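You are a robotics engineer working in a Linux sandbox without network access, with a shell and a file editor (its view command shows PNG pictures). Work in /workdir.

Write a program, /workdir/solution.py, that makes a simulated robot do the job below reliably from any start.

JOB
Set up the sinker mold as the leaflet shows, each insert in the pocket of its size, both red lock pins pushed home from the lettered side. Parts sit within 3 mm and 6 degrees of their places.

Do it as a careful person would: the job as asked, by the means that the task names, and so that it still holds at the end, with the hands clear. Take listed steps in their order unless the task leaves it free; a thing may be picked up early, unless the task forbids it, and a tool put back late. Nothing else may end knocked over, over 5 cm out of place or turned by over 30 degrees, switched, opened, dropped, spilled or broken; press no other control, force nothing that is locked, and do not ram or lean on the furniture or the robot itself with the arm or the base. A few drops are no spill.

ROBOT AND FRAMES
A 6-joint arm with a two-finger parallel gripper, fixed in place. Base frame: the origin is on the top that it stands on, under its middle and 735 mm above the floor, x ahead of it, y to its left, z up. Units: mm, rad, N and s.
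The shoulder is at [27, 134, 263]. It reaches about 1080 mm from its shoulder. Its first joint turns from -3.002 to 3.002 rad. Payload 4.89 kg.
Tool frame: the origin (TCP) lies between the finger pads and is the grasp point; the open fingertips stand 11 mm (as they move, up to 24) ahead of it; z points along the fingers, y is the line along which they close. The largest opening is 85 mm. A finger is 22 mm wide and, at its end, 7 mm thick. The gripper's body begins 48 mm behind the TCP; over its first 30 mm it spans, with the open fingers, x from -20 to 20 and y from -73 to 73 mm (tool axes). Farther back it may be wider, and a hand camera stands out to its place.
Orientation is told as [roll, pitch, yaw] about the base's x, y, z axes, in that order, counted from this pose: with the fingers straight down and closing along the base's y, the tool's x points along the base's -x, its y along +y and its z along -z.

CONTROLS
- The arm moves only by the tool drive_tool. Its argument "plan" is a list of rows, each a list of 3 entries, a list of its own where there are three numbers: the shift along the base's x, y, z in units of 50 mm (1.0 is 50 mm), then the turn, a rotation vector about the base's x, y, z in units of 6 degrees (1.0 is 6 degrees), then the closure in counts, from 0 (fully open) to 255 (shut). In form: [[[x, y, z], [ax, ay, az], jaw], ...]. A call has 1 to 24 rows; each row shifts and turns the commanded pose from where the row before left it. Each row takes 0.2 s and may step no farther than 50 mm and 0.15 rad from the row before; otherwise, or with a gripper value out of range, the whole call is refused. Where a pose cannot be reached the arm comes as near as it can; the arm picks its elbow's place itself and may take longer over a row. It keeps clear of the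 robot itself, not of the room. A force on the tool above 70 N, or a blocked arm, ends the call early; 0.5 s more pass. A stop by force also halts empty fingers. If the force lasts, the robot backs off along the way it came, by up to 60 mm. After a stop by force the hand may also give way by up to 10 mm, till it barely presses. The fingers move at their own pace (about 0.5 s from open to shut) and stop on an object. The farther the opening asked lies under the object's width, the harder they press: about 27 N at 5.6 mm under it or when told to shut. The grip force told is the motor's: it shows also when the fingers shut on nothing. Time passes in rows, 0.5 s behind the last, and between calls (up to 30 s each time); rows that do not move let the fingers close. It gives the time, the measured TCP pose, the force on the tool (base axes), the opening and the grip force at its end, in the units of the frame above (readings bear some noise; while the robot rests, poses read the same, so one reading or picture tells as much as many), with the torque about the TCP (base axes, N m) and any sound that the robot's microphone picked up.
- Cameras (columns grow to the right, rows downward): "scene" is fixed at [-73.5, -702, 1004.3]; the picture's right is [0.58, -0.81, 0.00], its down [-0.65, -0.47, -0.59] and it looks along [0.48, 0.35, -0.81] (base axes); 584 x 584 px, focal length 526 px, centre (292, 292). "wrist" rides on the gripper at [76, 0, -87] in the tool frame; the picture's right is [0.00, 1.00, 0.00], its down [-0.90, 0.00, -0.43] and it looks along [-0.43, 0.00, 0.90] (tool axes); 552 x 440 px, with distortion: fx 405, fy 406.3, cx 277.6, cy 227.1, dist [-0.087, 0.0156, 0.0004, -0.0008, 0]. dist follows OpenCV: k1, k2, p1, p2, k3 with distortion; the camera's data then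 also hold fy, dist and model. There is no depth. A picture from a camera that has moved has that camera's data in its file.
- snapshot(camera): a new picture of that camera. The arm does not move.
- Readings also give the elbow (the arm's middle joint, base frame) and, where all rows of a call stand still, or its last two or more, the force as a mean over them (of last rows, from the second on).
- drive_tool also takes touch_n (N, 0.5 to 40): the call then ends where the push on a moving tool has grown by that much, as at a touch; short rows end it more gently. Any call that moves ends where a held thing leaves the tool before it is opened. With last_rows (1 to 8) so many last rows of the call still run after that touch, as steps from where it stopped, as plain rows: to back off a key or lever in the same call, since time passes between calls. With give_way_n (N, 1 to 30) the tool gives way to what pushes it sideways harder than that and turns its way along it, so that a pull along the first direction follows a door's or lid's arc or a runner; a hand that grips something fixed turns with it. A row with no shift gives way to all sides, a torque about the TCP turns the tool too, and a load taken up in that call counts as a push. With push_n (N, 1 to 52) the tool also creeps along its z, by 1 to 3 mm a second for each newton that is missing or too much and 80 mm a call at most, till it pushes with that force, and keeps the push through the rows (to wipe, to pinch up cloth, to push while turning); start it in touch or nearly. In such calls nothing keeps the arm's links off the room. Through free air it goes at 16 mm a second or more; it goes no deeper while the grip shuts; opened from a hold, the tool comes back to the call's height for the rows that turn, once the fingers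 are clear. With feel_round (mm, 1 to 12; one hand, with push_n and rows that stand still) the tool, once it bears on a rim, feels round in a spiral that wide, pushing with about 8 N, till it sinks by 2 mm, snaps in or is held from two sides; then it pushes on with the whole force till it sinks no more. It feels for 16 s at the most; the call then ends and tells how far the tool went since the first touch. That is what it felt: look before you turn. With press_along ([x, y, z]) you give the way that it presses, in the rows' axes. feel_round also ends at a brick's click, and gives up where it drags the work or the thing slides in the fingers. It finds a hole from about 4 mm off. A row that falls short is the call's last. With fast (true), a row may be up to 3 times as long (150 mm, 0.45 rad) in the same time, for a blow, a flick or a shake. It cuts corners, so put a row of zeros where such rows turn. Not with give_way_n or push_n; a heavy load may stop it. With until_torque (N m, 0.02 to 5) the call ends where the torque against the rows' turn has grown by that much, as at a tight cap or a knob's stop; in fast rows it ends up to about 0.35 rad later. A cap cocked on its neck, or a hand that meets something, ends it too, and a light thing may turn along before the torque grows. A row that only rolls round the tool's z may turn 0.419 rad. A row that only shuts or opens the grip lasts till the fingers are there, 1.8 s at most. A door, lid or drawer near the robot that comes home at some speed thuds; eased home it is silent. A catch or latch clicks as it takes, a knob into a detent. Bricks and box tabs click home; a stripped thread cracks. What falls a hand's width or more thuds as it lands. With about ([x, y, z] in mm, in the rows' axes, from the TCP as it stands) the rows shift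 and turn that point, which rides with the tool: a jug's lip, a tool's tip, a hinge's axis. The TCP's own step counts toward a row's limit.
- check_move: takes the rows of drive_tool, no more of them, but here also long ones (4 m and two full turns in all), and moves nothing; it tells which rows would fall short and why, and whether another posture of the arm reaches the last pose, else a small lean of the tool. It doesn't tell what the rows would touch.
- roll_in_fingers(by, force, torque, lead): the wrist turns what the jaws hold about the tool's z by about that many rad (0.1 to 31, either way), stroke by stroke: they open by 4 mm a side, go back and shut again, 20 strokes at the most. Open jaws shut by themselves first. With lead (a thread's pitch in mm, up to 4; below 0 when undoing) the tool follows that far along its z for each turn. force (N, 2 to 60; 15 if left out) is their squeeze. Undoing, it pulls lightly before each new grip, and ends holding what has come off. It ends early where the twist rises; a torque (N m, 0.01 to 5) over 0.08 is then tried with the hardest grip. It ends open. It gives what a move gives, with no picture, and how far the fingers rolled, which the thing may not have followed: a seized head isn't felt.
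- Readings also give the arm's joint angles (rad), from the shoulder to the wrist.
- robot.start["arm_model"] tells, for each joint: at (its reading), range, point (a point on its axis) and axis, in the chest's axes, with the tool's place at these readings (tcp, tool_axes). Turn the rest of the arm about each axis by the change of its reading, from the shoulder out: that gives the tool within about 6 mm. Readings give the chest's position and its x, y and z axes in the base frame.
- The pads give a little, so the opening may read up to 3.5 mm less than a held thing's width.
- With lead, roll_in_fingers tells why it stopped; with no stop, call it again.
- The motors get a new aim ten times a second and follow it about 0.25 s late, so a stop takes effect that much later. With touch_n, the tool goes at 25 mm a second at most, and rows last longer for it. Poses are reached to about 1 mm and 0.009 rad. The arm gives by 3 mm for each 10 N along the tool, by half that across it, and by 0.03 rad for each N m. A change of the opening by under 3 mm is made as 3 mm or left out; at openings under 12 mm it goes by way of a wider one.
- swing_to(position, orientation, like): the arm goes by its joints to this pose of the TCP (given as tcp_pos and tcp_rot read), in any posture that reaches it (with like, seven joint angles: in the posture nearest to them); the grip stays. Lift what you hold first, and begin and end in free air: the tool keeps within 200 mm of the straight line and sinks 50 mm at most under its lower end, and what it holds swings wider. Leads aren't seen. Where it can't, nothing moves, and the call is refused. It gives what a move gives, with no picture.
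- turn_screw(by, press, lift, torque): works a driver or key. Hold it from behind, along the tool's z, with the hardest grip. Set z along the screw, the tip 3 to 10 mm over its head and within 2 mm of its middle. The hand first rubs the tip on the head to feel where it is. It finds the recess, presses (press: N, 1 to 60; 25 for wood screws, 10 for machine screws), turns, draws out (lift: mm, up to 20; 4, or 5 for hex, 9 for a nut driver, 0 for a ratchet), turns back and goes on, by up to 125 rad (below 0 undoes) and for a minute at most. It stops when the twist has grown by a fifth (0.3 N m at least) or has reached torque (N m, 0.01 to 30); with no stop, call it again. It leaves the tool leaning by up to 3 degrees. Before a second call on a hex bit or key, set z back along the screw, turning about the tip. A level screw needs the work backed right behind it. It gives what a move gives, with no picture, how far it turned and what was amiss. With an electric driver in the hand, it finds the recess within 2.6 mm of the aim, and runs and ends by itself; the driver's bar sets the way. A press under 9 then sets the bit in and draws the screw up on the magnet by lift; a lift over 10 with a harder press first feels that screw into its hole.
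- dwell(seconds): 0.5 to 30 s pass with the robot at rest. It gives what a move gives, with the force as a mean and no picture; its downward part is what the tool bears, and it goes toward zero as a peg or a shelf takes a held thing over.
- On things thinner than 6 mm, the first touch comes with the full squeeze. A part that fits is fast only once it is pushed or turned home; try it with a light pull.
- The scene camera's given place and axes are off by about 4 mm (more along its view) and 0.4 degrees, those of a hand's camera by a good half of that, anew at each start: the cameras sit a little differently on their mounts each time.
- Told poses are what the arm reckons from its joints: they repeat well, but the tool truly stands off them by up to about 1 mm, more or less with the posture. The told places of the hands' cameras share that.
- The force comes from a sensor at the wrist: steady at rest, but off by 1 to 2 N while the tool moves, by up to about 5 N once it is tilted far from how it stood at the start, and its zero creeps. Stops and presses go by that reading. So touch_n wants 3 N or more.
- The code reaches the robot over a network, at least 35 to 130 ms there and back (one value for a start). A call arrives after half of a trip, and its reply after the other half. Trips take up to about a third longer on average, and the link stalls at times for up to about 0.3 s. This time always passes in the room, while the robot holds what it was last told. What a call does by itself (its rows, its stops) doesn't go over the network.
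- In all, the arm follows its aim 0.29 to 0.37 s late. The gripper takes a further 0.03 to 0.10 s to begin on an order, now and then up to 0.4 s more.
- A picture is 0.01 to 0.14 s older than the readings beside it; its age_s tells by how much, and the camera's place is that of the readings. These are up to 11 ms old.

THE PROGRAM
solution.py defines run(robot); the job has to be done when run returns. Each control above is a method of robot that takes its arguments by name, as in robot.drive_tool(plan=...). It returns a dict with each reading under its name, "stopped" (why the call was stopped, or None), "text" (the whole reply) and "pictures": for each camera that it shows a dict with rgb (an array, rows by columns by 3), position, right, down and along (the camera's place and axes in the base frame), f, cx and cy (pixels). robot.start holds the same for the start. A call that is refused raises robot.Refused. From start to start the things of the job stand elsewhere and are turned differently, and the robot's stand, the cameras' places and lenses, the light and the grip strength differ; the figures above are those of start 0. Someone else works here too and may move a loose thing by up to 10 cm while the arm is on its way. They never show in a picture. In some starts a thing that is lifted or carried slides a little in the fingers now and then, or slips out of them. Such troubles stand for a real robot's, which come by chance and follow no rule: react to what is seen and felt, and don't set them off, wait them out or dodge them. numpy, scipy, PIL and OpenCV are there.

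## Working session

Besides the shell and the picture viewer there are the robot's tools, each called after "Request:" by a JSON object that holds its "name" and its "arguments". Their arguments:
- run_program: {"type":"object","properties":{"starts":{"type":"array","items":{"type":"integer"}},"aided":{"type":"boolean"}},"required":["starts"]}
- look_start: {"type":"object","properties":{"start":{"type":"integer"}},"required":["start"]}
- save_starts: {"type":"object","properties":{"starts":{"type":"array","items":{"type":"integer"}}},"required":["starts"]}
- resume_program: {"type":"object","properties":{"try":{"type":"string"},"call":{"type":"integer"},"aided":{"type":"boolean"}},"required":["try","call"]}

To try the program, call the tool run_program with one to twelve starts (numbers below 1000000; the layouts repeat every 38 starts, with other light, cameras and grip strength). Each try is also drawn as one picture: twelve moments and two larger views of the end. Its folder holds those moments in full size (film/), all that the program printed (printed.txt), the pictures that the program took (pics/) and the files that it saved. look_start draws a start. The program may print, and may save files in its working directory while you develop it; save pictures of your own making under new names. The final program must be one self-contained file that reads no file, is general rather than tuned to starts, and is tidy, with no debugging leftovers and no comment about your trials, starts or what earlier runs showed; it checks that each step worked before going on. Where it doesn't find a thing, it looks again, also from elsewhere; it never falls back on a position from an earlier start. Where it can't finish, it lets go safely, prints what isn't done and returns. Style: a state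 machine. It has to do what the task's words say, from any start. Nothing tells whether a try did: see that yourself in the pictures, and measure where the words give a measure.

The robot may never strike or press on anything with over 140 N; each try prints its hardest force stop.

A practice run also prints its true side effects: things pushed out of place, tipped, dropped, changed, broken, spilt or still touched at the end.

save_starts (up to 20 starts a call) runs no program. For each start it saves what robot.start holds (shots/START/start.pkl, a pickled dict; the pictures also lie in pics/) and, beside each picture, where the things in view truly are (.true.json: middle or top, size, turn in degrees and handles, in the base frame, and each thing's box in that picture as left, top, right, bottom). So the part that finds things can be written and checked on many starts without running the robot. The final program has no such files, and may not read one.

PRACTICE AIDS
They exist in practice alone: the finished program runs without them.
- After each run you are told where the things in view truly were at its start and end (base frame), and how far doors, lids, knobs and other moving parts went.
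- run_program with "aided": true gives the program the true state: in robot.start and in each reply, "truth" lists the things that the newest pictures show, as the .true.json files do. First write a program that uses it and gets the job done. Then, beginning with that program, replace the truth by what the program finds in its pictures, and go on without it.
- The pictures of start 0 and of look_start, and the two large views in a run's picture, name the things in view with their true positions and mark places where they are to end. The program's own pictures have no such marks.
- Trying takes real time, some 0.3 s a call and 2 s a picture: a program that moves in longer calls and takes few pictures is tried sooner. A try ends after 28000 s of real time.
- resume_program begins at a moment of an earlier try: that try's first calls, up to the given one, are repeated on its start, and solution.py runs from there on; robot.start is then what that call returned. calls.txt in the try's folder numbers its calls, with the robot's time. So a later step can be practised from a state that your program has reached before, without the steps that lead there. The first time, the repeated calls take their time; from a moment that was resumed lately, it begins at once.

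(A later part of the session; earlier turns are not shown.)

```bash
cd /workdir; cat src/60_arm.py src/70_plan.py
```

```text
# ---------------------------------------------------------------- the arm

class Dropped(Exception):
    """What the hand held is gone."""


class Blocked(Exception):
    """The arm did not get where it was sent."""


class Kinematics:
    """Joint angles for a pose of the tool, in the posture with the elbow up."""

    def __init__(self, start):
        model, chest = start["arm_model"], vec(*start["chest position"])
        point, axis = np.array(model["point"]) + chest, np.array(model["axis"])
        in_plane = point - np.outer(point @ axis[1], axis[1])
        self.origin, self.offset = point[0], (point[5] - point[0]) @ axis[1]
        self.upper, self.fore = np.linalg.norm(in_plane[3] - in_plane[1]), np.linalg.norm(in_plane[4] - in_plane[3])
        self.wrist = abs((point[6] - point[5]) @ axis[5])
        self.hand = np.linalg.norm(np.cross(model["tcp"] + chest - point[5], axis[5]))
        self.low, self.high = np.array(model["range"])[[0, 1, 3, 4, 5, 6]].T + [[0.05], [-0.05]]
        self.low[[0, 1, 2, 4]], self.high[[2, 4]] = (-1.83, -0.9, 0.35, 0.45), (2.69, 2.69)

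    def solve(self, tool):
        """The six angles, and the wrist and forearm as balls."""
        centre = tool.p - self.hand * tool.z
        x, y, _ = centre - self.origin
        first = math.atan2(y, x) - math.asin(min(1.0, self.offset / math.hypot(x, y)))
        out, side = heading(math.degrees(first)), heading(math.degrees(first) + 90)
        back = unit(np.cross(side, tool.z))
        knuckle = centre + self.wrist * back
        far, high = (knuckle - self.origin) @ out, (knuckle - self.origin)[2]
        upper, fore = self.upper, self.fore
        elbow = math.acos(np.clip((far ** 2 + high ** 2 - upper ** 2 - fore ** 2) / (2 * upper * fore), -1, 1))
        shoulder = math.atan2(far, high) - math.atan2(fore * math.sin(elbow), upper + fore * math.cos(elbow))
        angles = vec(first, shoulder, elbow, shoulder + elbow - math.atan2(back[2], -back @ out),
                     math.radians(angle(tool.z, side)), math.atan2(np.cross(back, tool.x) @ tool.z, back @ tool.x))
        end, forearm = knuckle - 127 * side, out * math.sin(shoulder + elbow) + Z * math.cos(shoulder + elbow)
        balls = [centre, knuckle, knuckle - 64 * side, end, end - 80 * forearm, end - 160 * forearm]
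        return angles, np.c_[balls, [58, 58, 46, 58, 46, 46]]

    def leeway(self, angles, balls):
        """About how far the arm is from a joint's end, and the balls from the robot's body."""
        turned_balls = np.c_[Pose.level(self.origin, math.degrees(angles[0])).local(balls[:, :3]), balls[:, 3]]
        return min(300 * np.minimum(angles - self.low, self.high - angles).min(),
                   STAND.clearance(balls), SHOULDER.clearance(turned_balls[:-4]))

    def split(self, tool):
        """Position, tilt and yaw; the yaw is unwrapped so that it moves on with the last joint."""
        tilt = swing(-Z, tool.z)
        yaw = math.radians(Pose(R=turn(-tilt) @ tool.R @ DOWN).yaw)
        angles = self.solve(tool)[0]
        return np.r_[tool.p, tilt, yaw + math.tau * round((angles[0] - angles[5] - yaw) / math.tau)]

    def between(self, start, goal, step):
        """Poses from start (left out) to goal, at most step mm and one row's turn apart."""
        a, b = self.split(start), self.split(goal)
        shift, turning = np.linalg.norm((b - a)[:3]), np.linalg.norm((b - a)[3:6]) + abs(b - a)[6]
        count = math.ceil(max(shift / step, turning / 0.145, 0.1))
        return [Pose(v[:3], turn(v[3:6]) @ turn(Z * v[6]) @ DOWN) for v in np.linspace(a, b, count + 1)[1:]]


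class Arm:
    """Sends rows to the robot and keeps track of the commanded pose (aim) and the measured one (tool)."""

    def __init__(self, robot):
        self.robot, self.joints = robot, Kinematics(robot.start)
        self.read(robot.start)
        self.aim, self.jaw, self.held, self.way_back = self.tool, 0, None, None

    def read(self, reply):
        self.tool = Pose(reply["tcp_pos"], Rotation.from_euler("xyz", reply["tcp_rot"]).as_matrix() @ DOWN)
        self.gap, self.force = reply["finger_gap"], vec(*reply.get("mean force", reply["ft_force"]))
        self.reply = reply  # DEV

    def follow(self, poses, **options):
        """Runs one row for each pose. False if a touch, a force or the arm's reach ended it early."""
        for first in range(0, len(poses), 24):
            rows, aims = [], [self.aim]
            for pose in poses[first:first + 24]:
                step = np.r_[np.round(pose.p - aims[-1].p, 1), np.round(rotvec_of(pose.R @ aims[-1].R.T), 3)]
                aims.append(aims[-1].nudged(step))
                rows.append([list(step[:3] / 50), list(step[3:] / math.radians(6)), self.jaw])
            reply = self.robot.drive_tool(plan=rows, **options)
            self.read(reply)
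            off = np.r_[self.tool.p - aims[-1].p, rotvec_of(self.tool.R @ aims[-1].R.T)]
            arrived = not reply["stopped"] and np.linalg.norm(off[:3]) < 5 and np.linalg.norm(off[3:]) < 0.05
            if not arrived and "touch_n" not in options: dev("not arrived", off, reply["text"][:300])  # DEV
            if arrived:
                self.aim = aims[-1].nudged(0.25 * off)
            elif reply["stopped"] and "touch_n" in options:
                way = unit(aims[-1].p - aims[-2].p)
                self.aim = aims[-1] + way * (off[:3] @ way)
            else:
                nearest = np.argmin([np.linalg.norm(aim.p - self.tool.p) for aim in aims])
                self.aim, self.way_back = self.tool, aims[max(nearest - 2, 0)]
            if self.held and self.gap < self.held - 5:
                dev("dropped", self.gap, reply["stopped"])  # DEV
                self.held = None
                raise Dropped
            if not arrived:
                return False
        return True

    def line(self, goal, step=48.0, **options):
        return self.follow(self.joints.between(self.aim, goal, step), **options)

    def through(self, legs):
        """Moves freely through (pose, step) legs and comes to rest."""
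        poses = [self.aim]
        for goal, step in legs:
            if np.linalg.norm(goal.p - poses[-1].p) > 0.3 or np.linalg.norm(rotvec_of(goal.R @ poses[-1].R.T)) > 0.003:
                poses += self.joints.between(poses[-1], goal, step) + [goal]
        if not self.follow(poses[1:]):
            raise Blocked

    def reach_in(self, goal):
        """Lowers the open fingers to a pose. True if they get there, or touch something only just short of it."""
        if self.line(goal, 5, touch_n=5):
            return True
        near = np.linalg.norm(self.tool.p - goal.p) < 2.5
        self.through([(self.aim + Z * 0.8, 5)])
        return near

    def retreat(self):
        """Goes a little way back along the last move that fell short."""
        goal, self.way_back = self.way_back, None
        if goal:
            self.line(goal, 15)

    def rest(self, rows=3):
        self.follow([self.aim] * rows)

    def set_opening(self, gap):
        """Takes effect with the next rows."""
        self.jaw, self.held = int(np.clip(round((85.2 - gap) * 3), 0, 255)), None

    def open(self, gap):
        self.set_opening(gap)
        self.rest(1)

    def close_on(self, least, most):
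        """Shuts the fingers; True if they then hold something of a width between least and most."""
        self.open(0)
        if least - 2.6 < self.gap < most + 1.5:
            self.held = least
        return bool(self.held)

    def wiggle(self, pose, axis, degrees):
        """Goes to a pose and twists to and fro there, about the z of the frame axis."""
        twists = [Pose.level((0, 0, 0), degrees * k) for k in (0, 1, 0, -1, 0, 1, 0, -1, 0)]
        self.follow([axis @ twist @ axis.inverse() @ pose for twist in twists])

    def push_in(self, seat, depth, twist):
        """Eases the tool on by depth along the seat's -z; where it catches, it gives way sideways and wiggles.

        A level push stays light, lest the mold slide. Returns how far the tool fell short, and the sum of the
        sideways forces at its stops.
        """
        stations = np.r_[np.arange(0.8, 8, 0.8), np.arange(10, depth - 3, 3), np.arange(depth - 3, depth + 3.1)]
        pushes, press = ((3.5, 6, 7, 8, 9, 10), 1.5) if seat.z[2] > 0.5 else ((3.2, 3.2, 3.2, 3.2), 1.0)
        self.rest()
        line, way, start, zero, felt = self.aim, -seat.z, self.tool.p, self.force, np.zeros(3)
        gone, stop = 0.0, 0.0
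        for push in pushes:
            free = self.follow([line + way * station for station in stations[stations > gone + 0.3]], touch_n=push)
            before, stop = stop, (self.tool.p - start) @ way
            dev("push", free, stop, depth, self.force - zero)  # DEV
            if free or stop > depth - 0.7:
                break
            self.rest()
            sideways = self.force - zero - way * ((self.force - zero) @ way)
            felt += sideways
            dev("sideways", sideways, line.local(self.tool.p))  # DEV
            if stop < before + 0.5 and (push > 7 or not 7 < stop < depth - 2):
                break
            if np.linalg.norm(sideways) > 0.8:
                line = line + unit(sideways) * min(np.linalg.norm(sideways) / 4, 1)
            self.wiggle(line + way * (stop + press), seat, twist)
            gone = (self.tool.p - start) @ way
            dev("wiggled", gone, self.force - zero)  # DEV
            self.follow([line + way * gone] * 2)
        return depth - (self.tool.p - start) @ way, felt


# ---------------------------------------------------------------- planning grips, places and routes

OUT_OF_REACH = -1000.0


class Load(Thing):
    """A part in the tool's frame, held across its axis, by its two ends, or jammed askew."""

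    askew = False
    by_ends = property(lambda self: abs(self.pose.z[1]) > 0.7)
    width = property(lambda self: self.kind.length if self.by_ends else self.kind.width)

    @classmethod
    def gripped(cls, thing, tool):
        """The part once the pads have centred it and squared it up."""
        axis = tool.R.T @ thing.pose.z
        R = basis(axis * Y, X) if abs(axis[1]) > 0.7 else basis(axis * (1, 0, 1), Y)
        pinched = thing.kind.middle if abs(axis[1]) > 0.7 else thing.pose.local(tool(Z * 14)) * Z
        return cls(thing.kind, Pose(tool.local(thing.pose(pinched)) * (1, 0, 1) - R @ pinched, R))


class Grip:
    """A way to take a part, which measures span between the open fingers. The hand comes in against way."""

    def __init__(self, thing, tool, cost, span=None):
        self.tool, self.cost, self.load = tool, cost, Load.gripped(thing, tool)
        self.span, self.opening, self.way = span or self.load.width, None, Z

    hover = property(lambda self: self.above(max(42, 92 - self.tool.p[2])))

    def above(self, height):
        return self.tool + self.way * height / self.way[2]

    def is_like(self, other):
        a, b = self.tool, other.tool
        return np.linalg.norm(a.p - b.p) < 12 and angle(a.z, b.z) < 7 and abs(a.y @ b.y) > 0.9


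def plate_grips(thing):
    pose, tip = thing.pose, finger_tip(PLATE.width)
    for sign, x, height in itertools.product((1, -1), range(-36, 37, 6), (-5, 2)):
        yield Grip(thing, Pose(pose((x, 0, height + tip)), basis(-pose.z, sign * pose.y)), abs(x) * 0.7 + height)


def end_grips(thing):
    """Grips on the two ends of a part that lies along something, the hand set off and leant away from it."""
    axis, kind = thing.pose.z, thing.kind
    for sign, aside, lean in itertools.product((1, -1), (0, 4, -4, 7, -7), (0, 20, -20, 35, -35, 45, -45)):
        R = turn(axis * math.radians(lean)) @ basis(-basis(axis, Z)[:, 1], sign * axis)
        dip = min(kind.width / 2 - 2, 8) - min(abs(lean), 35) / 5
        tool = Pose(thing.middle + R @ (aside, 0, dip - finger_tip(kind.length)), R)
        yield Grip(thing, tool, 25 + abs(aside) + abs(lean) / 5)


def turned_grips(thing, board_yaw):
    """Grips across a turned part. pitch is the angle between the fingers and its axis, 0 from the head's end."""
    kind, axis, tip = thing.kind, thing.pose.z, finger_tip(thing.kind.width)
    head, lying = head_of(kind)[0][2], 40 < thing.tilt < 140
    if lying:
        sides = [Z]
        pitches = {45: 0, 60: 2, 70: 8, 90: 18} if kind is LOCK_PIN else {30: 3, 45: 0, 60: 5, 90: 0, 135: 0}
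        yield from end_grips(thing)
    else:
        sides = [heading(board_yaw + a) for a in range(0, 360, 15)]
        pitches = {0: 0, 15: 3, 30: 5, 45: 8, 110: 0, 135: 0}
    for side, pitch, sign in itertools.product(sides, pitches, (1, -1)):
        side, sin, cos = basis(axis, side)[:, 1], math.sin(math.radians(pitch)), math.cos(math.radians(pitch))
        R = basis(-cos * axis - sin * side, sign * np.cross(axis, side))
        lean = angle(R[:, 2], -Z)
        if lean > 63:
            continue
        if pitch == 0:
            yield Grip(thing, Pose(thing.pose(Z * (kind.grip + tip)), R), 0)
            continue
        # The pad's leading corner goes past the axis by dip, level with the place along.
        corner = R[:, 2] * tip - R[:, 0] * np.sign(R[:, 0] @ side) * 11 * min(abs(90 - pitch) / 40, 1)
        if pitch >= 90:
            along = head + 5 * (kind is LOCK_PIN) if pitch == 90 else kind.length - 2 - 22 * sin
        else:
            along = max(head, (38 if kind in PINS else 5) + 22 * sin) if lying else kind.grip + 22 * sin
        for dip in {min(kind.width / 2 - 2, 11) if lying else 11, 11}:
            tool = Pose(thing.pose(Z * along) - dip * side - corner, R)
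            yield Grip(thing, tool, pitches[pitch] + 0.1 * lean + 11 - dip)


def skew_grips(thing):
    """Grips from any side, to fetch a turned part out of a tight corner."""
    kind, tip = thing.kind, finger_tip(thing.kind.width)
    points = thing.pose(np.vstack([kind.points, np.outer(np.linspace(0, kind.length, 15), Z)]))
    for yaw, lean, aside in itertools.product(range(0, 360, 15), (0, 25, -25, 45, -45, 60, -60), (0, 7, -7)):
        tool = tool_pose(thing.pose(head_of(kind)[0]), yaw, lean)
        if kind in PINS and abs(tool.y @ thing.pose.z) > 0.65:
            continue
        x, y, _ = tool.local(points).T
        across = y[np.abs(x) < 25]
        tool += tool.R @ (aside, (across.max() + across.min()) / 2, 8 - abs(aside) / 2 - tip)
        lowest = tool(vec((-11, 0, tip), (11, 0, tip)))[:, 2].min()
        tool += Z * max(points[:, 2].min() + 2 - lowest, 0)
        yield Grip(thing, tool, np.ptp(across) - kind.width + 2 * abs(aside), np.ptp(across))


def resting_poses(kind, board, lying):
    """Poses in which a part may be set down on the board, with the fingers closing along their y."""
    if kind is PLATE:
        return [board @ Pose.level((-10, 85, 22), yaw) for yaw in (0, 180)]
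    lie = Pose((0, -head_of(kind)[0][2], kind.width / 2), basis(Y, X))
    ways = [lie, lie @ Pose.level((0, 0, 0), 180)] if lying else [Pose()]
    places = itertools.product(range(-240, 141, 38), range(-110, 111, 37), range(0, 360, 45), ways)
    return [board @ Pose.level((x, y, BOARD_TOP), yaw) @ way for x, y, yaw, way in places]


def cheapest_first(options, extra_cost):
    """Yields (cost, item) options in the order of cost plus extra_cost(item), leaving out those where that is None."""
    heap = [(cost, False, number, item) for number, (cost, item) in enumerate(options)]
    heapq.heapify(heap)
    while heap:
        cost, complete, number, item = heapq.heappop(heap)
        if complete:
            yield item
        elif (extra := extra_cost(item)) is not None:
            heapq.heappush(heap, (cost + extra, True, number, item))


class Planner:
    """Judges poses of the tool among a set of obstacles."""

    def __init__(self, arm, shapes, leeway=0.0):
        self.arm, self.joints, self.leeway = arm, arm.joints, leeway
        self.shapes, self.solids = shapes, Solids(shapes + [TABLE])

    def room(self, tool, gap, load=None):
        """The least free room round load, hand and wrist at a pose; OUT_OF_REACH if the arm cannot take it."""
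        (angles, wrist), hand = self.joints.solve(tool), hand_balls(round(gap, 1))
        probes = (tool @ load.pose)(load.kind.probes) if load else np.zeros((0, 3))
        balls = np.vstack([np.c_[probes, np.zeros(len(probes))], np.c_[tool(hand[:, :3]), hand[:, 3]], wrist])
        return self.solids.clearance(balls) if self.joints.leeway(angles, balls) > self.leeway else OUT_OF_REACH

    def effort(self, tool):
        """A small cost for turning the wrist far and for nearing its singular pose."""
        here, there = self.joints.solve(self.arm.aim)[0], self.joints.solve(tool)[0]
        return abs(there[5] - here[5]) + 3 * (there[4] - math.pi / 2) ** 2

    def descent_cost(self, tool, gap, least=1.0, way=Z):
        """The cost of coming down to a pose, higher in a tight place; None if it cannot be done."""
        if self.room(tool, gap) < least:
            return None
        room = min(self.room(tool + way * distance, gap) for distance in (7, 18, 35, 60))
        return None if room < least else 2 * max(8 - room, 0) + self.effort(tool)

    def grip_cost(self, grip, least):
        """Also picks the grip's opening and way: a narrow one, or along the fingers, where the usual has no room."""
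        if self.room(grip.tool, grip.load.width) < least:
            return None
        for (extra, cost), slant in itertools.product(((16, 0), (8, 6)), (False, True)):
            grip.opening, grip.way = grip.span + extra, -grip.tool.z if slant else Z
            tight = self.descent_cost(grip.tool, grip.opening, least, grip.way)
            if tight is not None:
                return cost + 5 * slant + tight
        return None

    def seating(self, load, block, step):
        """The tool's pose that has the load home, its tip in the camera's view; None if this hold allows none."""
        def cost(tool):
            tight = self.descent_cost(tool, load.width + 8, least=0)
            return tight if tight is None else tight + 5 * (block.local(tool.p)[0] * (tool.x @ block.x) < -30)

        if load.by_ends or load.askew or load.kind is not PLATE and load.pose.p[0] < -12:
            return None
        spins = range(0, 360, 180 if load.kind in (PLATE, LOCK_PIN) else 30)
        options = [(min(spin % 180, -spin % 180), block @ step.seat @ Pose.level((0, 0, 0), spin) @ load.pose.inverse())
                   for spin in spins]
        return next(cheapest_first([option for option in options if angle(option[1].z, -Z) < 56], cost), None)

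    def rests(self, load, board, lying):
        """Poses of the tool that rest the load on a free place of the board, the best first."""
        def cost(tool):
            middle = (tool @ load.pose)(load.kind.middle)
            free = self.solids.distance(np.c_[ring(22, 0)[::4, :2] + middle[:2], np.full(9, 38)]).min()
            if load.kind is not PLATE and free < 18 or self.room(tool + Z * 4, load.width, load) < 2:
                return None
            tight = self.descent_cost(tool, load.width + 16)
            return tight if tight is None else tight + 26 - min(free, 26)

        tools = [pose @ load.pose.inverse() for pose in resting_poses(load.kind, board, lying)]
        options = [(np.linalg.norm(tool.p - board((-60, -60, 0))) / 40 + 20 * drop, tool + Z * drop)
                   for tool in tools if angle(tool.z, -Z) < 65 for drop in ((0, 6) if lying else (0,))]
        return cheapest_first(options, cost)

    def hop(self, start, goal, gap, load):
        """The stops of a move up, across and down, no higher than need be; None if there is no such way."""
        def at(height):
            return [Pose(np.r_[stop.p[:2], height], stop.R) for stop in (start, goal)]

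        low = max(start.p[2], goal.p[2])
        if np.linalg.norm((goal.p - start.p)[:2]) < 12 and np.linalg.norm(rotvec_of(goal.R @ start.R.T)) < 0.2:
            return at(low) + [goal]
        for height in np.arange(low, 640, 12):
            above_start, above_goal = at(height)
            if all(self.room(pose, gap, load) > 11 for pose in self.joints.between(above_goal, above_start, 14)):
                upright = self.joints.between(start, above_start, 25) + self.joints.between(goal, above_goal, 25)
                reached = all(self.room(pose, gap) > OUT_OF_REACH for pose in upright)
                return [above_start, above_goal, goal] if reached else None
        return None

    def departure(self, gap):
        """The pose to rise from: the present one, drawn back along the fingers if the robot's body overhangs it."""
        aim = self.arm.aim
        for back in (0, 20, 40, 60, 80):
            pose = aim - aim.z * back
            if all(self.room(pose + Z * rise, gap) > OUT_OF_REACH for rise in np.arange(10, 160 - pose.p[2], 20)):
                return pose
        return aim

    def route(self, goal, gap, load, hub):
        """Hops to the goal, by way of the hub if it cannot be done at once; None if there is no way."""
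        airspace = Planner(self.arm, self.shapes + [(TABLE[0] + Z * 44, *TABLE[1:])], leeway=-6)
        if hop := airspace.hop(self.arm.aim, goal, gap, load):
            return [hop]
        start = self.departure(gap)
        for between in ([], [hub], [Pose(hub.p, start.R), hub], [hub, Pose(hub.p, goal.R)],
                        [Pose(hub.p, start.R), hub, Pose(hub.p, goal.R)]):
            stops = [start] + between + [goal]
            hops = list(itertools.takewhile(bool, (airspace.hop(a, b, gap, load) for a, b in zip(stops, stops[1:]))))
            if len(hops) > len(between):
                return [[start]] + hops
        return None

    def viewpoints(self, point, height, yaws, gap, load=None, back=0.0):
        """Poses from which the camera sees a point, the TCP height above it and back short of it; the best first."""
        def cost(tool):
            hidden = self.solids.hide(np.r_[point[:2], 50 + point[2] / 2][None], tool((76, 0, -87)))[0]
            return 30 * hidden if self.room(tool, gap, load) > 14 else None

        options = []
        for (rank, yaw), lean, more in itertools.product(enumerate(yaws), (0, 18, -18, 36), (0, 45, 110)):
            tool = tool_pose(point, yaw, lean)
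            options.append((2 * rank + 0.25 * abs(lean) + 0.08 * more, tool + tool.x * back - tool.z * (height + more)))
        return cheapest_first(options, cost)
```

```bash
cd /workdir; cat src/75_bench.py
```

```text
# ---------------------------------------------------------------- the bench

class Bench:
    """The things on the table as last seen, and the moves and looks among them."""

    def __init__(self, robot):
        self.robot, self.arm = robot, Arm(robot)
        self.camera_error, self.pads_middle = np.zeros(7), 0.0
        self.mount = View(robot.start["pictures"]["wrist"], self.camera_error).told.inverse() @ self.arm.tool
        self.board = self.block = self.leaflet = self.load = None
        self.done, self.loose, self.mistaken = [], [], []

    def seated(self, *left_out):
        return [Thing(step.kind, self.block.pose @ step.seat) for step in self.done if step not in left_out]

    def shapes(self, *left_out):
        """The solids of all things but those left out, which may be named as things, kinds or steps."""
        things = [self.board, self.block, self.leaflet] + self.seated(*left_out) + self.loose
        return shapes_of(thing for thing in things if thing and thing not in left_out and thing.kind not in left_out)

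    def load_shapes(self, view):
        return placed(view.tool @ self.load.pose, self.load.kind.shapes) if self.load else []

    def ground(self):
        """What a loose part may rest on."""
        plates = [thing for thing in self.seated() + self.loose if thing.kind is PLATE]
        return Solids(shapes_of([self.board, self.block] + plates))

    def stowed(self, kinds, ways):
        """Parts of these kinds as they would sit in the board's racks and cradles, in the given ways."""
        return [Thing(kind, self.board.pose @ pose) for kind in kinds for pose in ways.get(kind, ())]

    def mold_top(self):
        """The mold's uppermost slab, in the block's frame."""
        return next((Thing(PLATE, step.seat) for step in self.done if step.kind is PLATE), Thing(BLOCK, Pose()))

    # ---- moving and looking

    def planner(self, *left_out):
        return Planner(self.arm, self.shapes(*left_out))

    def way_to(self, goal):
        hub = tool_pose(self.board.pose((60, -40, 200)), self.board.pose.yaw - 45)
        return self.planner().route(goal, max(self.arm.gap, 85.2 - self.arm.jaw / 3), self.load, hub)

    def go(self, goal):
        hops = self.way_to(goal)
        if not hops:
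            raise Blocked
        self.arm.through([leg for hop in hops for leg in zip(hop, (20 if self.load else 30, 48, 30))])

    def look(self, goal=None):
        if goal:
            self.go(goal)
        picture = self.robot.snapshot(camera="wrist")["pictures"]["wrist"]
        return View(picture, self.camera_error, self.mount, self.arm.gap)

    def look_at(self, point, height, yaw, back=0.0):
        """A view of a point, the camera facing yaw if the arm can manage that; None if it cannot be seen."""
        if not self.load:
            self.arm.set_opening(85)
        yaws = [yaw + a for a in (0, 30, -30, 90, -90, 180)]
        goals = self.planner().viewpoints(point, height, yaws, 85, self.load, back)
        goal = next(filter(self.way_to, itertools.islice(goals, 4)), None)
        return goal and self.look(goal)

    def scene_view(self):
        return View(self.robot.snapshot(camera="scene")["pictures"]["scene"], np.zeros(7))

    def rise(self, height):
        self.arm.through([(self.arm.aim + Z * height, 15)])

    def let_go(self, extra):
        """Opens by extra and lifts the fingers clear."""
        self.arm.open(self.load.width + extra)
        self.load = None
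        self.rise(45)

    # ---- measuring

    def doubt(self, seen, views):
        """How much speaks against a sighting: it is far off the board, printed on the leaflet, or misled before."""
        sheet = placed(self.leaflet.pose, SHEET_SHAPES)
        printed = not any(view.sees(seen.pose(seen.kind.probes), sheet).any() for view in views)
        misled = sum(thing.kind is seen.kind and np.linalg.norm(thing.middle - seen.middle) < 20
                     for thing in self.mistaken)
        return printed + 0.15 * misled + max(Solids(self.board.shapes).distance(seen.middle[None])[0] - 80, 0) / 700

    def take_stock(self, views, kinds, least=0.45, aslant=False):
        """Replaces the loose parts of these kinds that the views should show by those that they do show."""
        self.loose = [thing for thing in self.loose if thing.kind not in kinds
                      or not any(view.sees(thing.middle[None], self.shapes(thing), border=40)[0] for view in views)]
        if PLATE in kinds:
            centre = np.mean([view.on_level(view.centre, 25) for view in views], axis=0)
            levels = [Pose.level((*centre[:2], z), self.board.pose.yaw) for z in (22, BOARD_TOP)]
            found = [find_flat(PLATE, views, level, (220, 220, 90), self.shapes()) for level in levels]
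            found = [max(found, key=lambda seen: seen.evidence)]
        else:
            known = [thing for thing in self.seated() + self.loose if thing.kind is not PLATE]
            expected = self.stowed(kinds, HOLDERS) + (self.stowed(kinds, ASLANT) if aslant else [])
            found = search(views, kinds, self.ground(), self.shapes(self.leaflet), known, expected)
        for seen in found:
            seen.score -= self.doubt(seen, views)
        dev_seen("stock", [seen for seen in found if seen.score > 0.3])  # DEV
        self.loose += [seen for seen in found if seen.score > least]

    def recognise(self, thing, views):
        """What the views show at a loose thing's place, put on the list in its stead; None if nothing is there."""
        self.loose.remove(thing)
        others = self.shapes(self.leaflet)
        if thing.kind is PLATE:
            seen = Sighting(fit(thing, views, LEVEL, others, reaches=(16, 10, 5, 3, 2)), views, others)
        else:
            pixel = views[0].project(thing.pose(head_of(thing.kind)[0])[None])[0]
            guesses = resting_guesses(views[0], pixel, ALIKE[thing.kind.colour], self.ground())
            seen = identify([thing], views, others, guesses)
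        dev_seen("recognise", [seen], support(seen, views[:1], others))  # DEV
        if seen.score < 0.45 or support(seen, views[:1], others)[0] < 0.4:
            self.mistaken.append(thing)
            return None
        self.loose.append(seen)
        return seen

    def measure_load(self, view):
        """Measures how the part lies in the fingers, where it may have slid. False if it is not to be seen.

        The sides of a shiny pin mislead, so a pin is measured by its ends and taken to be centred by the pads.
        """
        kind, held, others = self.load.kind, view.tool @ self.load.pose, self.shapes()
        slack = (1, 0.4, 1, 0.3, 3, 0.3)
        if kind in PINS:
            view, slack = view.ends_only(), (1, 0.01, 1, 0.01, 2, 0.01)
        pads = view.tool(Z * (finger_tip(self.load.width) - 8))
        readings = []
        for slide, pivot in itertools.product((0, 3, 6, 10, 15), (0, 8, -8, 18, -18)):
            R = turn(view.tool.y * math.radians(pivot))
            guess = Thing(kind, Pose(pads + R @ (held.p - pads) - Z * slide, R @ held.R))
            thing = fit(guess, [view], slack, others, axes=view.tool.R)
            doubt = 0.12 * bool(slide or pivot) + 0.004 * (slide + abs(pivot))
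            readings.append((support(thing, [view], others)[0] - doubt, thing))
        share, best = max(readings, key=lambda reading: reading[0])
        dev_load(best, share, held, view, readings[0][0])  # DEV
        if share > 0.35:
            self.load = Load(kind, view.tool.inverse() @ best.pose)
            self.pads_middle = self.load.middle[1] if kind in INSERTS else self.pads_middle
        return share > 0.35

    def track_mold(self, base, views):
        """Measures the mold anew: as a whole, by its top, then by the base. False if it is not where it was."""
        in_hand, before, top = self.load_shapes(views[0]), self.block, self.mold_top()
        self.block = Thing(BLOCK, fit(Thing(assembly(self.done), before.pose), views, (2, 2, 0.2, 0.1, 0.1, 0.5),
                                      shapes_of(self.loose) + in_hand, reaches=(12, 8, 4, 2)).pose)
        for piece in (top, base):
            others = self.shapes(piece.kind) + in_hand
            seen = fit(Thing(piece.kind, self.block.pose @ piece.pose), views, (0.6, 0.6, 0.1, 0.05, 0.05, 0.2), others,
                       reaches=(3, 2, 2))
            self.block = Thing(BLOCK, seen.pose @ piece.pose.inverse())
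            share, count = support(seen, views, others)
            dev("mold", piece.kind.name, share, count, before.pose.local(self.block.pose.p), self.block.pose.yaw - before.pose.yaw)  # DEV
            if piece is top and (share < 0.5 or count < 25):
                self.block = before
                return False
        return True

    def standing_out(self, step, views):
        """How far the step's part stands out of its seat; None if it is not in there at all."""
        seat, others, readings = self.block.pose @ step.seat, self.shapes(step), []
        for out in np.arange(0, step.depth, 4):
            seen = fit(Thing(step.kind, seat + seat.z * out), views, (0.5, 0.5, 3, 2, 2, 1), others, axes=seat.R)
            share, count = support(seen, views, others)
            off = seat.local(seen.middle) - step.kind.middle
            if not out: dev("seated?", step.name, share, count, off, angle(seen.pose.z, seat.z))  # DEV
            if count > 20 and np.linalg.norm(off[:2]) < 2.5 and off[2] > -3:
                readings.append((share - 0.08 * bool(out), off[2]))
        share, out = max(readings, default=(0, 0))
        return out if share > 0.45 else None
```

```bash
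cd /workdir; cat src/80_job.py; cat dev/lib.py; cat dev/t34.py; cat dev/build.py
```

```text
# ---------------------------------------------------------------- the job

SHOULDER_SWEEP = 224
# How far a part may seem to stand out of its seat.
SEATED = 2.2
# How often a state may be entered for one step; 24 times where not listed.
PATIENCE = {"find_board": 9, "measure_leaflet": 8, "survey": 4, "find_mold": 8, "back_off": 8, "check_seat": 8,
            "make_room": 7, "park": 2}
# Where the part may be aimed, in its seat's axes: first at the middle, and after a miss round about it.
AIM_OFFSETS = vec((0, 0, 0), (1.2, 0, 0), (-1.2, 0, 0), (0, 1.2, 0), (0, -1.2, 0), (2.4, 0, 0), (-2.4, 0, 0))


class GiveUp(Exception):
    """The job cannot be finished."""


class Job(Bench):
    """The state machine. Each state is a method that returns the next state."""

    def __init__(self, robot):
        super().__init__(robot)
        self.todo, self.visits, self.final_checks = leaflet_steps(), collections.Counter(), 0
        self.leaflet_home = self.target = self.stations = self.last_seen = self.trouble = None
        self.leaflet_shift, self.close_views, self.missed, self.offsets, self.releases = np.zeros(3), [], [], [], {}

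    step = property(lambda self: self.todo[0])

    def run(self):
        state = self.find_board
        while state:
            self.visits[state.__name__] += 1
            dev("--", state.__name__)  # DEV
            try:
                if self.visits[state.__name__] > PATIENCE.get(state.__name__, 24):
                    raise GiveUp(f"no headway in {state.__name__}")
                state = state()
            except Dropped:
                state = self.after_drop
            except (Blocked, self.robot.Refused):
                dev_trace()  # DEV
                state = self.back_off
            except GiveUp as reason:
                if self.trouble:
                    state = None if state == self.park else self.park
                else:
                    state, self.trouble, self.visits = self.give_up, str(reason), collections.Counter()
        if self.todo:
            print(f"Not done ({self.trouble}): {', '.join(step.name for step in self.todo)}.")
        else:
            print(f"The mold is set up, but: {self.trouble}." if self.trouble else "The mold is set up.")

    # ---- getting to know the bench

    def find_board(self):
        """Finds board and leaflet in the scene picture; failing that, the hand's camera looks round too."""
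        views, attempt = [self.scene_view()], self.visits["find_board"]
        if attempt > 1:
            high = np.r_[self.arm.aim.p[:2], 520]
            self.arm.through([(Pose(high, self.arm.aim.R), 48), (tool_pose(high, 45 * attempt - 225, 20), 48)])
            views = [self.scene_view(), self.look()]
        pose, score = scan(views, BOARD_PATTERN, Pose((450, 0, 0)), (550, 700, 180))
        if score < 2:
            return self.find_board
        self.board = fit(Thing(BOARD, pose), views, (20, 20, 0.1, 0.1, 0.1, 4), reaches=(10, 6, 4, 2))
        pose, _ = scan(views, LEAFLET_PATTERN, self.board.pose + self.board.pose.y * 190, (130, 90, 25))
        self.leaflet = Thing(LEAFLET, pose)
        return self.measure_leaflet

    def measure_leaflet(self):
        """The leaflet has to stand outside the shoulder's sweep during the job, and in its old place after it."""
        attempt, pose = self.visits["measure_leaflet"], self.leaflet.pose
        self.arm.set_opening(85)
        view = self.look(tool_pose(pose((50 + 20 * (attempt % 3), 40, 500)), pose.yaw + 90))
        pose, _ = scan([view], LEAFLET_PATTERN, pose, (110, 90, 15))
        seen = fit(Thing(LEAFLET, pose), [view], (8, 8, 4, 0.3, 0.3, 3), reaches=(10, 6, 4, 2))
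        dev_seen("leaflet", [seen], support(seen, [view]))  # DEV
        if support(seen, [view])[0] < 0.4:
            return self.measure_leaflet
        on_table = seen.pose.p - view.camera.z * seen.pose.p[2] / view.camera.z[2]
        leaflet = Thing(LEAFLET, Pose.level(on_table, seen.pose.yaw))
        self.leaflet, self.leaflet_home = leaflet, self.leaflet_home or leaflet.pose
        if self.trouble or not self.todo:
            self.leaflet_shift = (self.leaflet_home.p - leaflet.pose.p) * (1, 1, 0)
            return self.slide_leaflet if np.linalg.norm(self.leaflet_shift) > 12 else self.park
        shifts = np.outer(np.arange(0, 250), leaflet.pose.x)
        corner = (leaflet.pose @ SHEET)((-210, 0, 297))
        radius = np.linalg.norm((corner + shifts - self.arm.joints.origin)[:, :2], axis=1)
        self.leaflet_shift = shifts[np.argmax(radius > SHOULDER_SWEEP + 12)]
        return self.slide_leaflet if radius[0] < SHOULDER_SWEEP else self.survey

    def slide_leaflet(self):
        """Takes the leaflet by its top edge and moves it, just off the table."""
        sheet, arm = self.leaflet.pose @ SHEET, self.arm
        tools = [Pose(sheet((0, 1.5, 272 + finger_tip(3))), basis(-sheet.z, sign * sheet.y)) for sign in (1, -1)]
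        tool = min(tools, key=lambda pose: abs(arm.joints.solve(pose)[0][5]))
        arm.set_opening(44)
        self.go(tool + sheet.z * 50)
        dev_look(self)  # DEV
        if arm.line(tool, 5, touch_n=4):
            if arm.close_on(LEAFLET.width, LEAFLET.width):
                arm.through([(tool + Z * 5, 3), (tool + Z * 5 + self.leaflet_shift, 15)])
                dev("leaflet load", arm.force, arm.gap)  # DEV
                arm.line(tool + self.leaflet_shift, 2)
                self.leaflet = Thing(LEAFLET, self.leaflet.pose + self.leaflet_shift)
            arm.open(44)
        arm.through([(arm.aim + sheet.z * 60, 15)])
        return self.measure_leaflet

    def survey(self):
        """Looks over the whole board, calibrates the hand's camera on the block and lists the loose parts."""
        board, yaw = self.board.pose, self.board.pose.yaw
        aside = -15 - 25 * (self.visits["survey"] % 3 - 1)
        views = [self.look_at(board((x, aside, 0)), 245, yaw) for x in (220, 40, -140, -310)]
        views = [view for view in views if view]
        self.block = find_flat(BLOCK, views, board @ BLOCK_ON_BOARD, (130, 130, 40))
        dev_seen("block", [self.block])  # DEV
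        block = self.block.pose
        close = [self.look(tool_pose(block((x, 0, 123)), block.yaw + a)) for x, a in ((-25, 0), (0, -90), (25, 180))]
        self.block = fit(self.block, close, (5, 5, 0.3, 0.1, 0.1, 3), reaches=(14, 10, 8, 5, 3, 2, 2, 2),
                         calibrate=True)
        dev_seen("block", [self.block], support(self.block, close), self.camera_error)  # DEV
        if support(self.block, close)[0] < 0.6:
            self.camera_error[:] = 0
            return self.survey
        under_block = self.block.pose @ BLOCK_ON_BOARD.inverse()
        boards = [fit(Thing(BOARD, pose), views, (20, 20, 0.1, 0.1, 0.1, 3), self.block.shapes, reaches=reaches)
                  for pose, reaches in ((board, (24, 16, 8, 4, 2)), (under_block, (4, 2)))]
        self.board = max(boards, key=lambda thing: support(thing, views)[0])
        dev_seen("board", [self.board], support(self.board, views))  # DEV
        for kinds in [[PLATE], *ALIKE.values()]:
            self.take_stock(views, kinds)
        return self.next_step

    # ---- fetching a part

    def next_step(self):
        self.visits.clear()
        self.stations, self.last_seen = None, self.block.pose.p
        return self.choose_part if self.todo else self.check_mold

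    def choose_part(self):
        seat = self.block.pose(self.step.seat.p)
        parts = [thing for thing in self.loose if thing.kind is self.step.kind]
        if not parts:
            return self.search_part
        best = max(parts, key=lambda part: min(part.score, 0.65) - np.linalg.norm(part.middle - seat) / 5000)
        self.last_seen = best.middle
        return self.aim_at(best)

    def search_part(self):
        """Looks for the step's part, first where it was last and then farther and farther off."""
        kinds, board = ALIKE.get(self.step.kind.colour, [PLATE]), self.board.pose
        if self.stations is None:
            grid = board(vec(*itertools.product(range(-450, 451, 180), (-230, -30, 150), [0])))
            points = [self.last_seen * (1, 1, 0)] + sorted(grid, key=lambda p: np.linalg.norm(p - self.last_seen))
            self.stations = iter([(point, board.yaw + yaw, least)
                                  for yaw, least in ((90, 0.55), (0, 0.35)) for point in points])
        for point, yaw, least in self.stations:
            view = self.look_at(point, 200, yaw, back=20)
            if view:
                self.take_stock([view], kinds, least, aslant=True)
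            if any(thing.kind is self.step.kind for thing in self.loose):
                return self.choose_part
        raise GiveUp(f"no {self.step.kind.name} is to be found that can be gripped")

    def aim_at(self, part):
        self.target, self.close_views = part, []
        dev("target", part.kind.name)  # DEV
        stowed = any(np.linalg.norm(part.middle - held.middle) < 4 for held in self.stowed([part.kind], HOLDERS))
        return self.approach if part.tilt < 5 or stowed else self.inspect

    def inspect(self):
        """Looks at a part that lies or leans from its head's end and from the side."""
        before = self.target
        facing = math.degrees(math.atan2(-before.pose.z[1], -before.pose.z[0]))
        views = [self.look_at(before.middle, 105, facing + a, back) for a, back in ((90, 0), (0, 40))]
        self.close_views = [view for view in views[::-1] if view]
        if self.close_views:
            self.target = self.recognise(before, self.close_views)
        return self.approach if self.target and self.target.kind is before.kind else self.choose_part

    def useful_grips(self, part, or_any):
        """Grips that seat the part, then those that stand it up for a better grip, then (or_any) all that move it."""
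        planner, kind, board = self.planner(part), part.kind, self.board.pose

        def usable(grips, least=1.0):
            options = [(grip.cost + 25 * sum(map(grip.is_like, self.missed)), grip) for grip in grips]
            yield from cheapest_first(options, lambda grip: planner.grip_cost(grip, least))

        usual = plate_grips(part) if kind is PLATE else turned_grips(part, board.yaw)
        seat, stand, move = itertools.tee(usable(usual), 3)
        if kind is self.step.kind:
            yield from (grip for grip in seat if planner.seating(grip.load, self.block.pose, self.step))
        if kind not in PINS:
            yield from (grip for grip in stand if any(planner.rests(grip.load, board, lying=False)))
        if kind is not PLATE and or_any:
            brushing = usable(itertools.chain(turned_grips(part, board.yaw), skew_grips(part)), least=-2.0)
            grips = itertools.chain(move, usable(skew_grips(part)), brushing)
            yield from (grip for grip in grips if any(planner.rests(grip.load, board, lying=True)))

    def plan_grip(self):
        """The best grip on the target that the arm can get to."""
        for grip in itertools.islice(self.useful_grips(self.target, or_any=True), 24):
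            self.arm.set_opening(grip.opening + 10)
            if self.way_to(grip.hover):
                return grip
        return None

    def approach(self):
        """Hovers over the grip and looks again, until the part is where it was thought to be."""
        grip, before = self.plan_grip(), self.target
        if not grip:
            return self.make_room
        dev("grip", grip.tool.p, grip.tool.z, grip.tool.x, grip.opening, grip.load.pose.p)  # DEV
        self.target = self.recognise(before, [self.look(grip.hover)] + self.close_views)
        if not self.target or self.target.kind is not before.kind or angle(self.target.pose.z, before.pose.z) > 12:
            return self.choose_part
        return self.approach if np.linalg.norm(self.target.middle - before.middle) > 8 else self.take

    def make_room(self):
        """No grip has room: moves the part's nearest neighbour away, or else looks for the part afresh."""
        near = Solids(self.target.shapes)
        gaps = {thing: near.distance(thing.pose(thing.kind.probes)).min() for thing in self.loose
                if thing is not self.target and thing.kind is not PLATE}
        if min(gaps.values(), default=99) < 40 and self.visits["make_room"] % 3:
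            return self.aim_at(min(gaps, key=gaps.get))
        self.loose.remove(self.target)
        self.mistaken.append(self.target)
        return self.choose_part

    def take(self):
        grip, arm, part = self.plan_grip(), self.arm, self.target
        if not grip:
            return self.make_room
        arm.set_opening(grip.opening)
        self.go(grip.above(max(arm.aim.p[2] - grip.tool.p[2], 30)))
        if arm.reach_in(grip.tool) and arm.close_on(part.kind.width, grip.span):
            self.loose.remove(part)
            self.load, self.stations, self.offsets = Load.gripped(part, arm.tool), None, list(AIM_OFFSETS)
            self.load.pose += Y * self.pads_middle
            self.load.askew = not -2.6 < arm.gap - self.load.width < 1.5
            dev("held", arm.gap, self.load.pose.p - grip.load.pose.p, arm.force, grip.way)  # DEV
            if grip.way is not Z:
                arm.through([(grip.hover, 15)])
            return self.align if part.kind is self.step.kind else self.set_down
        dev("missed", arm.gap, arm.tool.p - grip.tool.p)  # DEV
        self.missed.append(grip)
        arm.open(grip.opening)
        arm.through([(grip.hover, 15)])
        view = self.look_at(part.middle, 170, self.board.pose.yaw + 90)
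        for kinds in ALIKE.values() if view else ():
            self.take_stock([view], kinds)
        return self.choose_part

    def resting_place(self):
        """Where to set the load down: upright if it can be, else lying so that the next grip gets it further."""
        load, planner = self.load, self.planner()
        upright = planner.rests(load, self.board.pose, lying=False) if load.kind not in PINS and not load.askew else ()
        lying = list(itertools.islice(planner.rests(load, self.board.pose, lying=True), 30))
        helpful = (tool for tool in lying if self.todo and load.kind is self.step.kind
                   and any(self.useful_grips(Thing(load.kind, tool @ load.pose), or_any=False)))
        tools = itertools.chain(itertools.islice(upright, 8), helpful, lying)
        return next((tool for tool in tools if self.way_to(tool + Z * 16)), None)

    def set_down(self):
        """Rests the part on the board, to take it again in a better way."""
        kind, arm, tool = self.load.kind, self.arm, self.resting_place()
        if not tool:
            raise GiveUp(f"there is no room to set the {kind.name} down")
        self.go(tool + Z * 16)
        dev_look(self)  # DEV
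        arm.follow([tool + Z * height for height in np.r_[13, 10, 7, np.arange(5, -5, -1.2)]], touch_n=3.5)
        dev("set down", arm.tool.p - tool.p)  # DEV
        self.loose.append(Thing(kind, tool @ self.load.pose))
        self.let_go(16)
        return self.give_up if self.trouble else self.choose_part

    # ---- seating it

    def align(self):
        """Holds the part just off its seat, and measures it and the mold in one picture."""
        home = self.planner().seating(self.load, self.block.pose, self.step)
        if not home or not self.offsets:
            return self.set_down
        view = self.look(home + self.block.pose.R @ self.step.stand_off)
        if not self.measure_load(view):
            return self.set_down
        return self.enter if self.track_mold(self.step.base, [view]) else self.find_mold

    def find_mold(self):
        """Looks from higher up for a mold that is not where it was."""
        top, attempt = self.mold_top(), self.visits["find_mold"]
        around = self.block.pose @ top.pose
        view = self.look_at(around.p, 230, around.yaw + 50 + 40 * attempt, back=30)
        if not view:
            return self.find_mold
        seen = find_flat(top.kind, [view], around, (130, 130, 40), shapes_of(self.loose) + self.load_shapes(view))
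        dev_seen("mold", [seen])  # DEV
        if seen.score < 0.45:
            return self.find_mold
        self.block = Thing(BLOCK, seen.pose @ top.pose.inverse())
        return self.align if self.load else self.check_seat if self.todo else self.check_mold

    def enter(self):
        """Eases the part in; where it meets the rim, draws it back to aim anew.

        A lock pin that binds well inside its post is let go, to be taken straighter and pressed home.
        """
        step, arm, block = self.step, self.arm, self.block.pose
        home, seat = self.planner().seating(self.load, block, step), block @ step.seat
        if not home:
            return self.set_down
        start = home + seat(self.offsets[0] + Z * (step.depth + 3.5)) - seat.p
        arm.through([(start + Z * max(arm.aim.p[2] - start.p[2], 6), 20)])
        if not arm.line(start, 2.5, touch_n=3.5):
            dev("early touch", arm.tool.p - start.p, arm.force)  # DEV
            arm.through([(arm.aim + Z * 1.3, 5)])
            if arm.aim.p[2] > start.p[2] + 4:
                self.rise(20)
                return self.set_down
        short, felt = arm.push_in(seat, step.depth + 3.5, step.twist)
        dev("entered", step.name, short, seat.local(arm.tool(self.load.pose.p)))  # DEV
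        if short < (14 if step.kind is LOCK_PIN else 3):
            self.releases[step] = block.inverse() @ (arm.tool - seat.z * short), self.load
            return self.release
        hint = self.offsets.pop(0) + seat.R.T @ unit(felt) * min(2 * np.linalg.norm(felt), 1.5)
        self.offsets.sort(key=lambda offset: np.linalg.norm(offset) + 0.5 * np.linalg.norm(offset - hint))
        arm.through([(arm.aim + seat.z * (step.depth + 9 - short), 6)])
        return self.align

    def release(self):
        self.let_go(8)
        return self.check_seat

    def check_seat(self):
        """Looks, if need be from a second side, whether the part sits where it should."""
        step, views = self.step, [self.look()]
        self.last_seen = self.block.pose(step.seat.p)
        mold_in_place = step.kind is not LOCK_PIN or self.track_mold(step.base, views)
        out = self.standing_out(step, views) if mold_in_place else None
        if out is None or out > 1.5:
            views = [self.look_at(self.last_seen, 130, self.block.pose.yaw + a, back=50) for a in (90, 20)]
            views = [view for view in views if view]
            if not (views and self.track_mold(step.base, views)):
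                return self.find_mold
            out = self.standing_out(step, views)
        if out is None:
            return self.search_part
        if out > SEATED:
            return self.press_home(out)
        self.done.append(self.todo.pop(0))
        return self.next_step

    def press_home(self, out):
        """Takes hold of a part that stands out of its seat, and pushes it on."""
        step, arm, seat = self.step, self.arm, self.block.pose @ self.step.seat
        if step not in self.releases:
            return self.search_part
        tool, load = self.releases[step]
        tool = self.block.pose @ tool + seat.z * out
        arm.set_opening(load.width + 10)
        self.go(tool + Z * 45)
        if arm.reach_in(tool) and arm.close_on(load.width, load.width):
            arm.push_in(seat, max(out, 4), step.twist)
        arm.open(load.width + 8)
        self.rise(45)
        return self.check_seat

    def check_mold(self):
        """A last look at all the parts that show; one that has left its place is taken up again."""
        block, self.final_checks = self.block.pose, self.final_checks + 1
        if self.final_checks > 4:
            raise GiveUp("the last look at the mold leaves doubt")
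        views = [self.look_at(block((x, 0, 50)), 130, block.yaw + 90, back=40) for x in (50, -50)]
        views = [view for view in views if view]
        if not (views and self.track_mold(self.mold_top(), views)):
            return self.find_mold
        for step in self.done:
            out = 0 if step.kind in INSERTS else self.standing_out(step, views)
            if out is None or out > SEATED:
                self.done.remove(step)
                self.todo.append(step)
                return self.check_seat
        return self.measure_leaflet

    # ---- troubles and the end

    def after_drop(self):
        dev("DROPPED")  # DEV
        self.last_seen, self.load, self.stations = self.arm.tool(Z * 20), None, None
        self.rise(30)
        if self.trouble:
            return self.give_up
        return self.check_seat if self.visits["enter"] else self.search_part

    def back_off(self):
        """Draws back after a move that failed, and takes the work up again."""
        self.arm.retreat()
        if self.trouble:
            return self.give_up
        if self.load:
            return self.align if self.load.kind is self.step.kind else self.set_down
        if not self.todo or not self.loose and not self.done:
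            return self.measure_leaflet if self.leaflet else self.find_board
        return self.check_seat if self.step in self.releases else self.choose_part

    def give_up(self):
        if self.load:
            return self.set_down
        return self.measure_leaflet if self.leaflet_home else self.park

    def park(self):
        """Ends with an open, empty hand; what it still holds is first lowered till it touches."""
        if self.load:
            self.arm.line(self.arm.aim - Z * self.arm.aim.p[2], 5, touch_n=4)
            self.let_go(16)
        self.arm.open(85)
        return None


def run(robot):
    Job(robot).run()
import glob, json, os, sys, time
_src=''.join(open(f).read() for f in sorted(glob.glob('/workdir/src/*.py')))
_src+=open('/workdir/dev/devhead.py').read()
exec(compile(_src,'solution','exec'),globals())
np.set_printoptions(precision=2,suppress=True,linewidth=170)
CAM=Pose((76,0,-87),np.array([[0,1,0],[-.9026,0,-.4304],[-.4304,0,.9026]]).T)
def loadpic(p):
    j=json.load(open(p[:-4]+'.json')); j['rgb']=cv2.imread(p)[:,:,::-1].copy(); return j
def mkview(p,error,gap=85):
    j=loadpic(p); tool=Pose(j['position'],np.c_[j['right'],j['down'],j['along']])@CAM.inverse()
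    v=View(j,error,CAM.inverse() if 'wrist' in p else None,gap); v.path=p
    return v
def draw(v,things,others=(),sc=2,crop=None,gamma=0.75,hand=False):
    im=cv2.imread(v.path); im=(255*(im/255.)**gamma).astype(np.uint8); im=cv2.resize(im,None,fx=sc,fy=sc,interpolation=cv2.INTER_CUBIC)
    for t in things:
        P,_,_=v.outline(t,list(others)+[s for o in things if o is not t for s in o.shapes])
        for u in v.project(P): cv2.circle(im,tuple(np.round((u+.5)*sc-.5).astype(int)),1,(255,0,255) ,-1)
    if hand:
        for s in v.hand:
            h=cv2.convexHull(v.project(corners(s)).astype(np.float32)); cv2.polylines(im,[np.round(h*sc).astype(np.int32)],True,(0,255,255),1)
    if crop is not None:
        if isinstance(crop,int):
            c=v.project(things[0].middle[None])[0]; crop=(c[0]-crop,c[1]-crop,c[0]+crop,c[1]+crop)
        x0,y0,x1,y1=[max(0,int(a*sc)) for a in crop]; im=im[y0:y1,x0:x1]
    return im
def sheet(ims,n,out='view/a.png'):
    H=max(i.shape[0] for i in ims); W=max(i.shape[1] for i in ims)
    ims=[cv2.copyMakeBorder(i,0,H-i.shape[0],0,W-i.shape[1],0) for i in ims]
    while len(ims)%n: ims.append(np.zeros_like(ims[0]))
    cv2.imwrite(out,np.vstack([np.hstack(ims[i:i+n]) for i in range(0,len(ims),n)]))
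def run010(s):
    L=json.load(open(f'runs/010_start{s}/log.json')); P=sorted(glob.glob(f'runs/010_start{s}/pics/*_wrist.png'))[1:]
    err=np.zeros(7); T={}
    for l,p in zip(L,P):
        l['view']=mkview(p,err)
        for t in l['truth']: T.setdefault(t['name'],[]).append(t)
    return L,T,err
def marks(v,t,others=(),sc=4,half=50):
    c=v.project(t.middle[None])[0]; M=np.array([[sc,0,(half-c[0])*sc],[0,sc,(half-c[1])*sc]])
    im=cv2.imread(v.path); im=(255*(im/255.)**.8).astype(np.uint8); im=cv2.warpAffine(im,M,(2*half*sc,2*half*sc),flags=cv2.INTER_CUBIC)
    P,n,_=v.outline(t,others)
    if len(P):
        uv=v.project(P); o,cl=v.edges(uv,n,2)
        for u,oo,k in zip(uv,o,cl): cv2.circle(im,tuple(np.round(M@[*u,1]).astype(int)),1,(0,255,0) if k>.7 and abs(oo)<.7 else (0,0,255) if k<.4 else (255,0,255) if abs(oo)>=.7 else (0,255,255),-1)
    return im
def picof(run,n):
    calls=[int(l.split()[0]) for l in open(f'runs/{run}/calls.txt') if 'snapshot' in l]
    return [p for p in sorted(glob.glob(f'runs/{run}/pics/*.png')) if '/000_' not in p][calls.index(n)]
import sys; sys.path.insert(0,'dev')
from lib import *
board=Thing(BOARD,Pose((445,-312,0))); block=Thing(BLOCK,board.pose@BLOCK_ON_BOARD)
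l=[x for x in open('runs/025_start80/log.txt') if '  block mold' in x and '(' in x][-1]; err=np.array(l.rsplit('[',1)[1].strip(']\n').split(),float); print(err)
P=vec(688,-327,64); exp=[Thing(CORE_PIN,board.pose@p) for p in HOLDERS[CORE_PIN]+ASLANT[CORE_PIN]]; ims=[]
for p in sorted(glob.glob('runs/025_start80/pics/*wrist.png')):
    n=int(os.path.basename(p)[:3])
    if n<232 or n>330: continue
    v=mkview(p,err)
    if not v.sees(P[None],border=20)[0]: continue
    t0=time.process_time(); f=search([v],[CORE_PIN,CUP],Solids(board.shapes+block.shapes),board.shapes+block.shapes,[],exp)
    print(n,round(time.process_time()-t0,1),[((s.middle-P).round().tolist(),round(s.tilt),round(s.score,2)) for s in f if s.kind is CORE_PIN and s.middle[0]>600])
    ims.append(draw(v,[s for s in f if s.middle[0]>600],sc=0.7))
sheet(ims[:6],3)
import glob,sys,re
s=''.join(open(f).read() for f in sorted(glob.glob('/workdir/src/*.py')))
if sys.argv[1:]==['final']: s=''.join(l for l in s.splitlines(True) if not l.rstrip().endswith('# DEV'))
else: s+=open('/workdir/dev/devhead.py').read().replace('> 900','> 1300')
if sys.argv[1:]==['drop']: s+=open('/workdir/dev/devdrop.py').read()
compile(s,'solution.py','exec'); open('/workdir/solution.py','w').write(s); print(len(s.splitlines()),'lines')
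```

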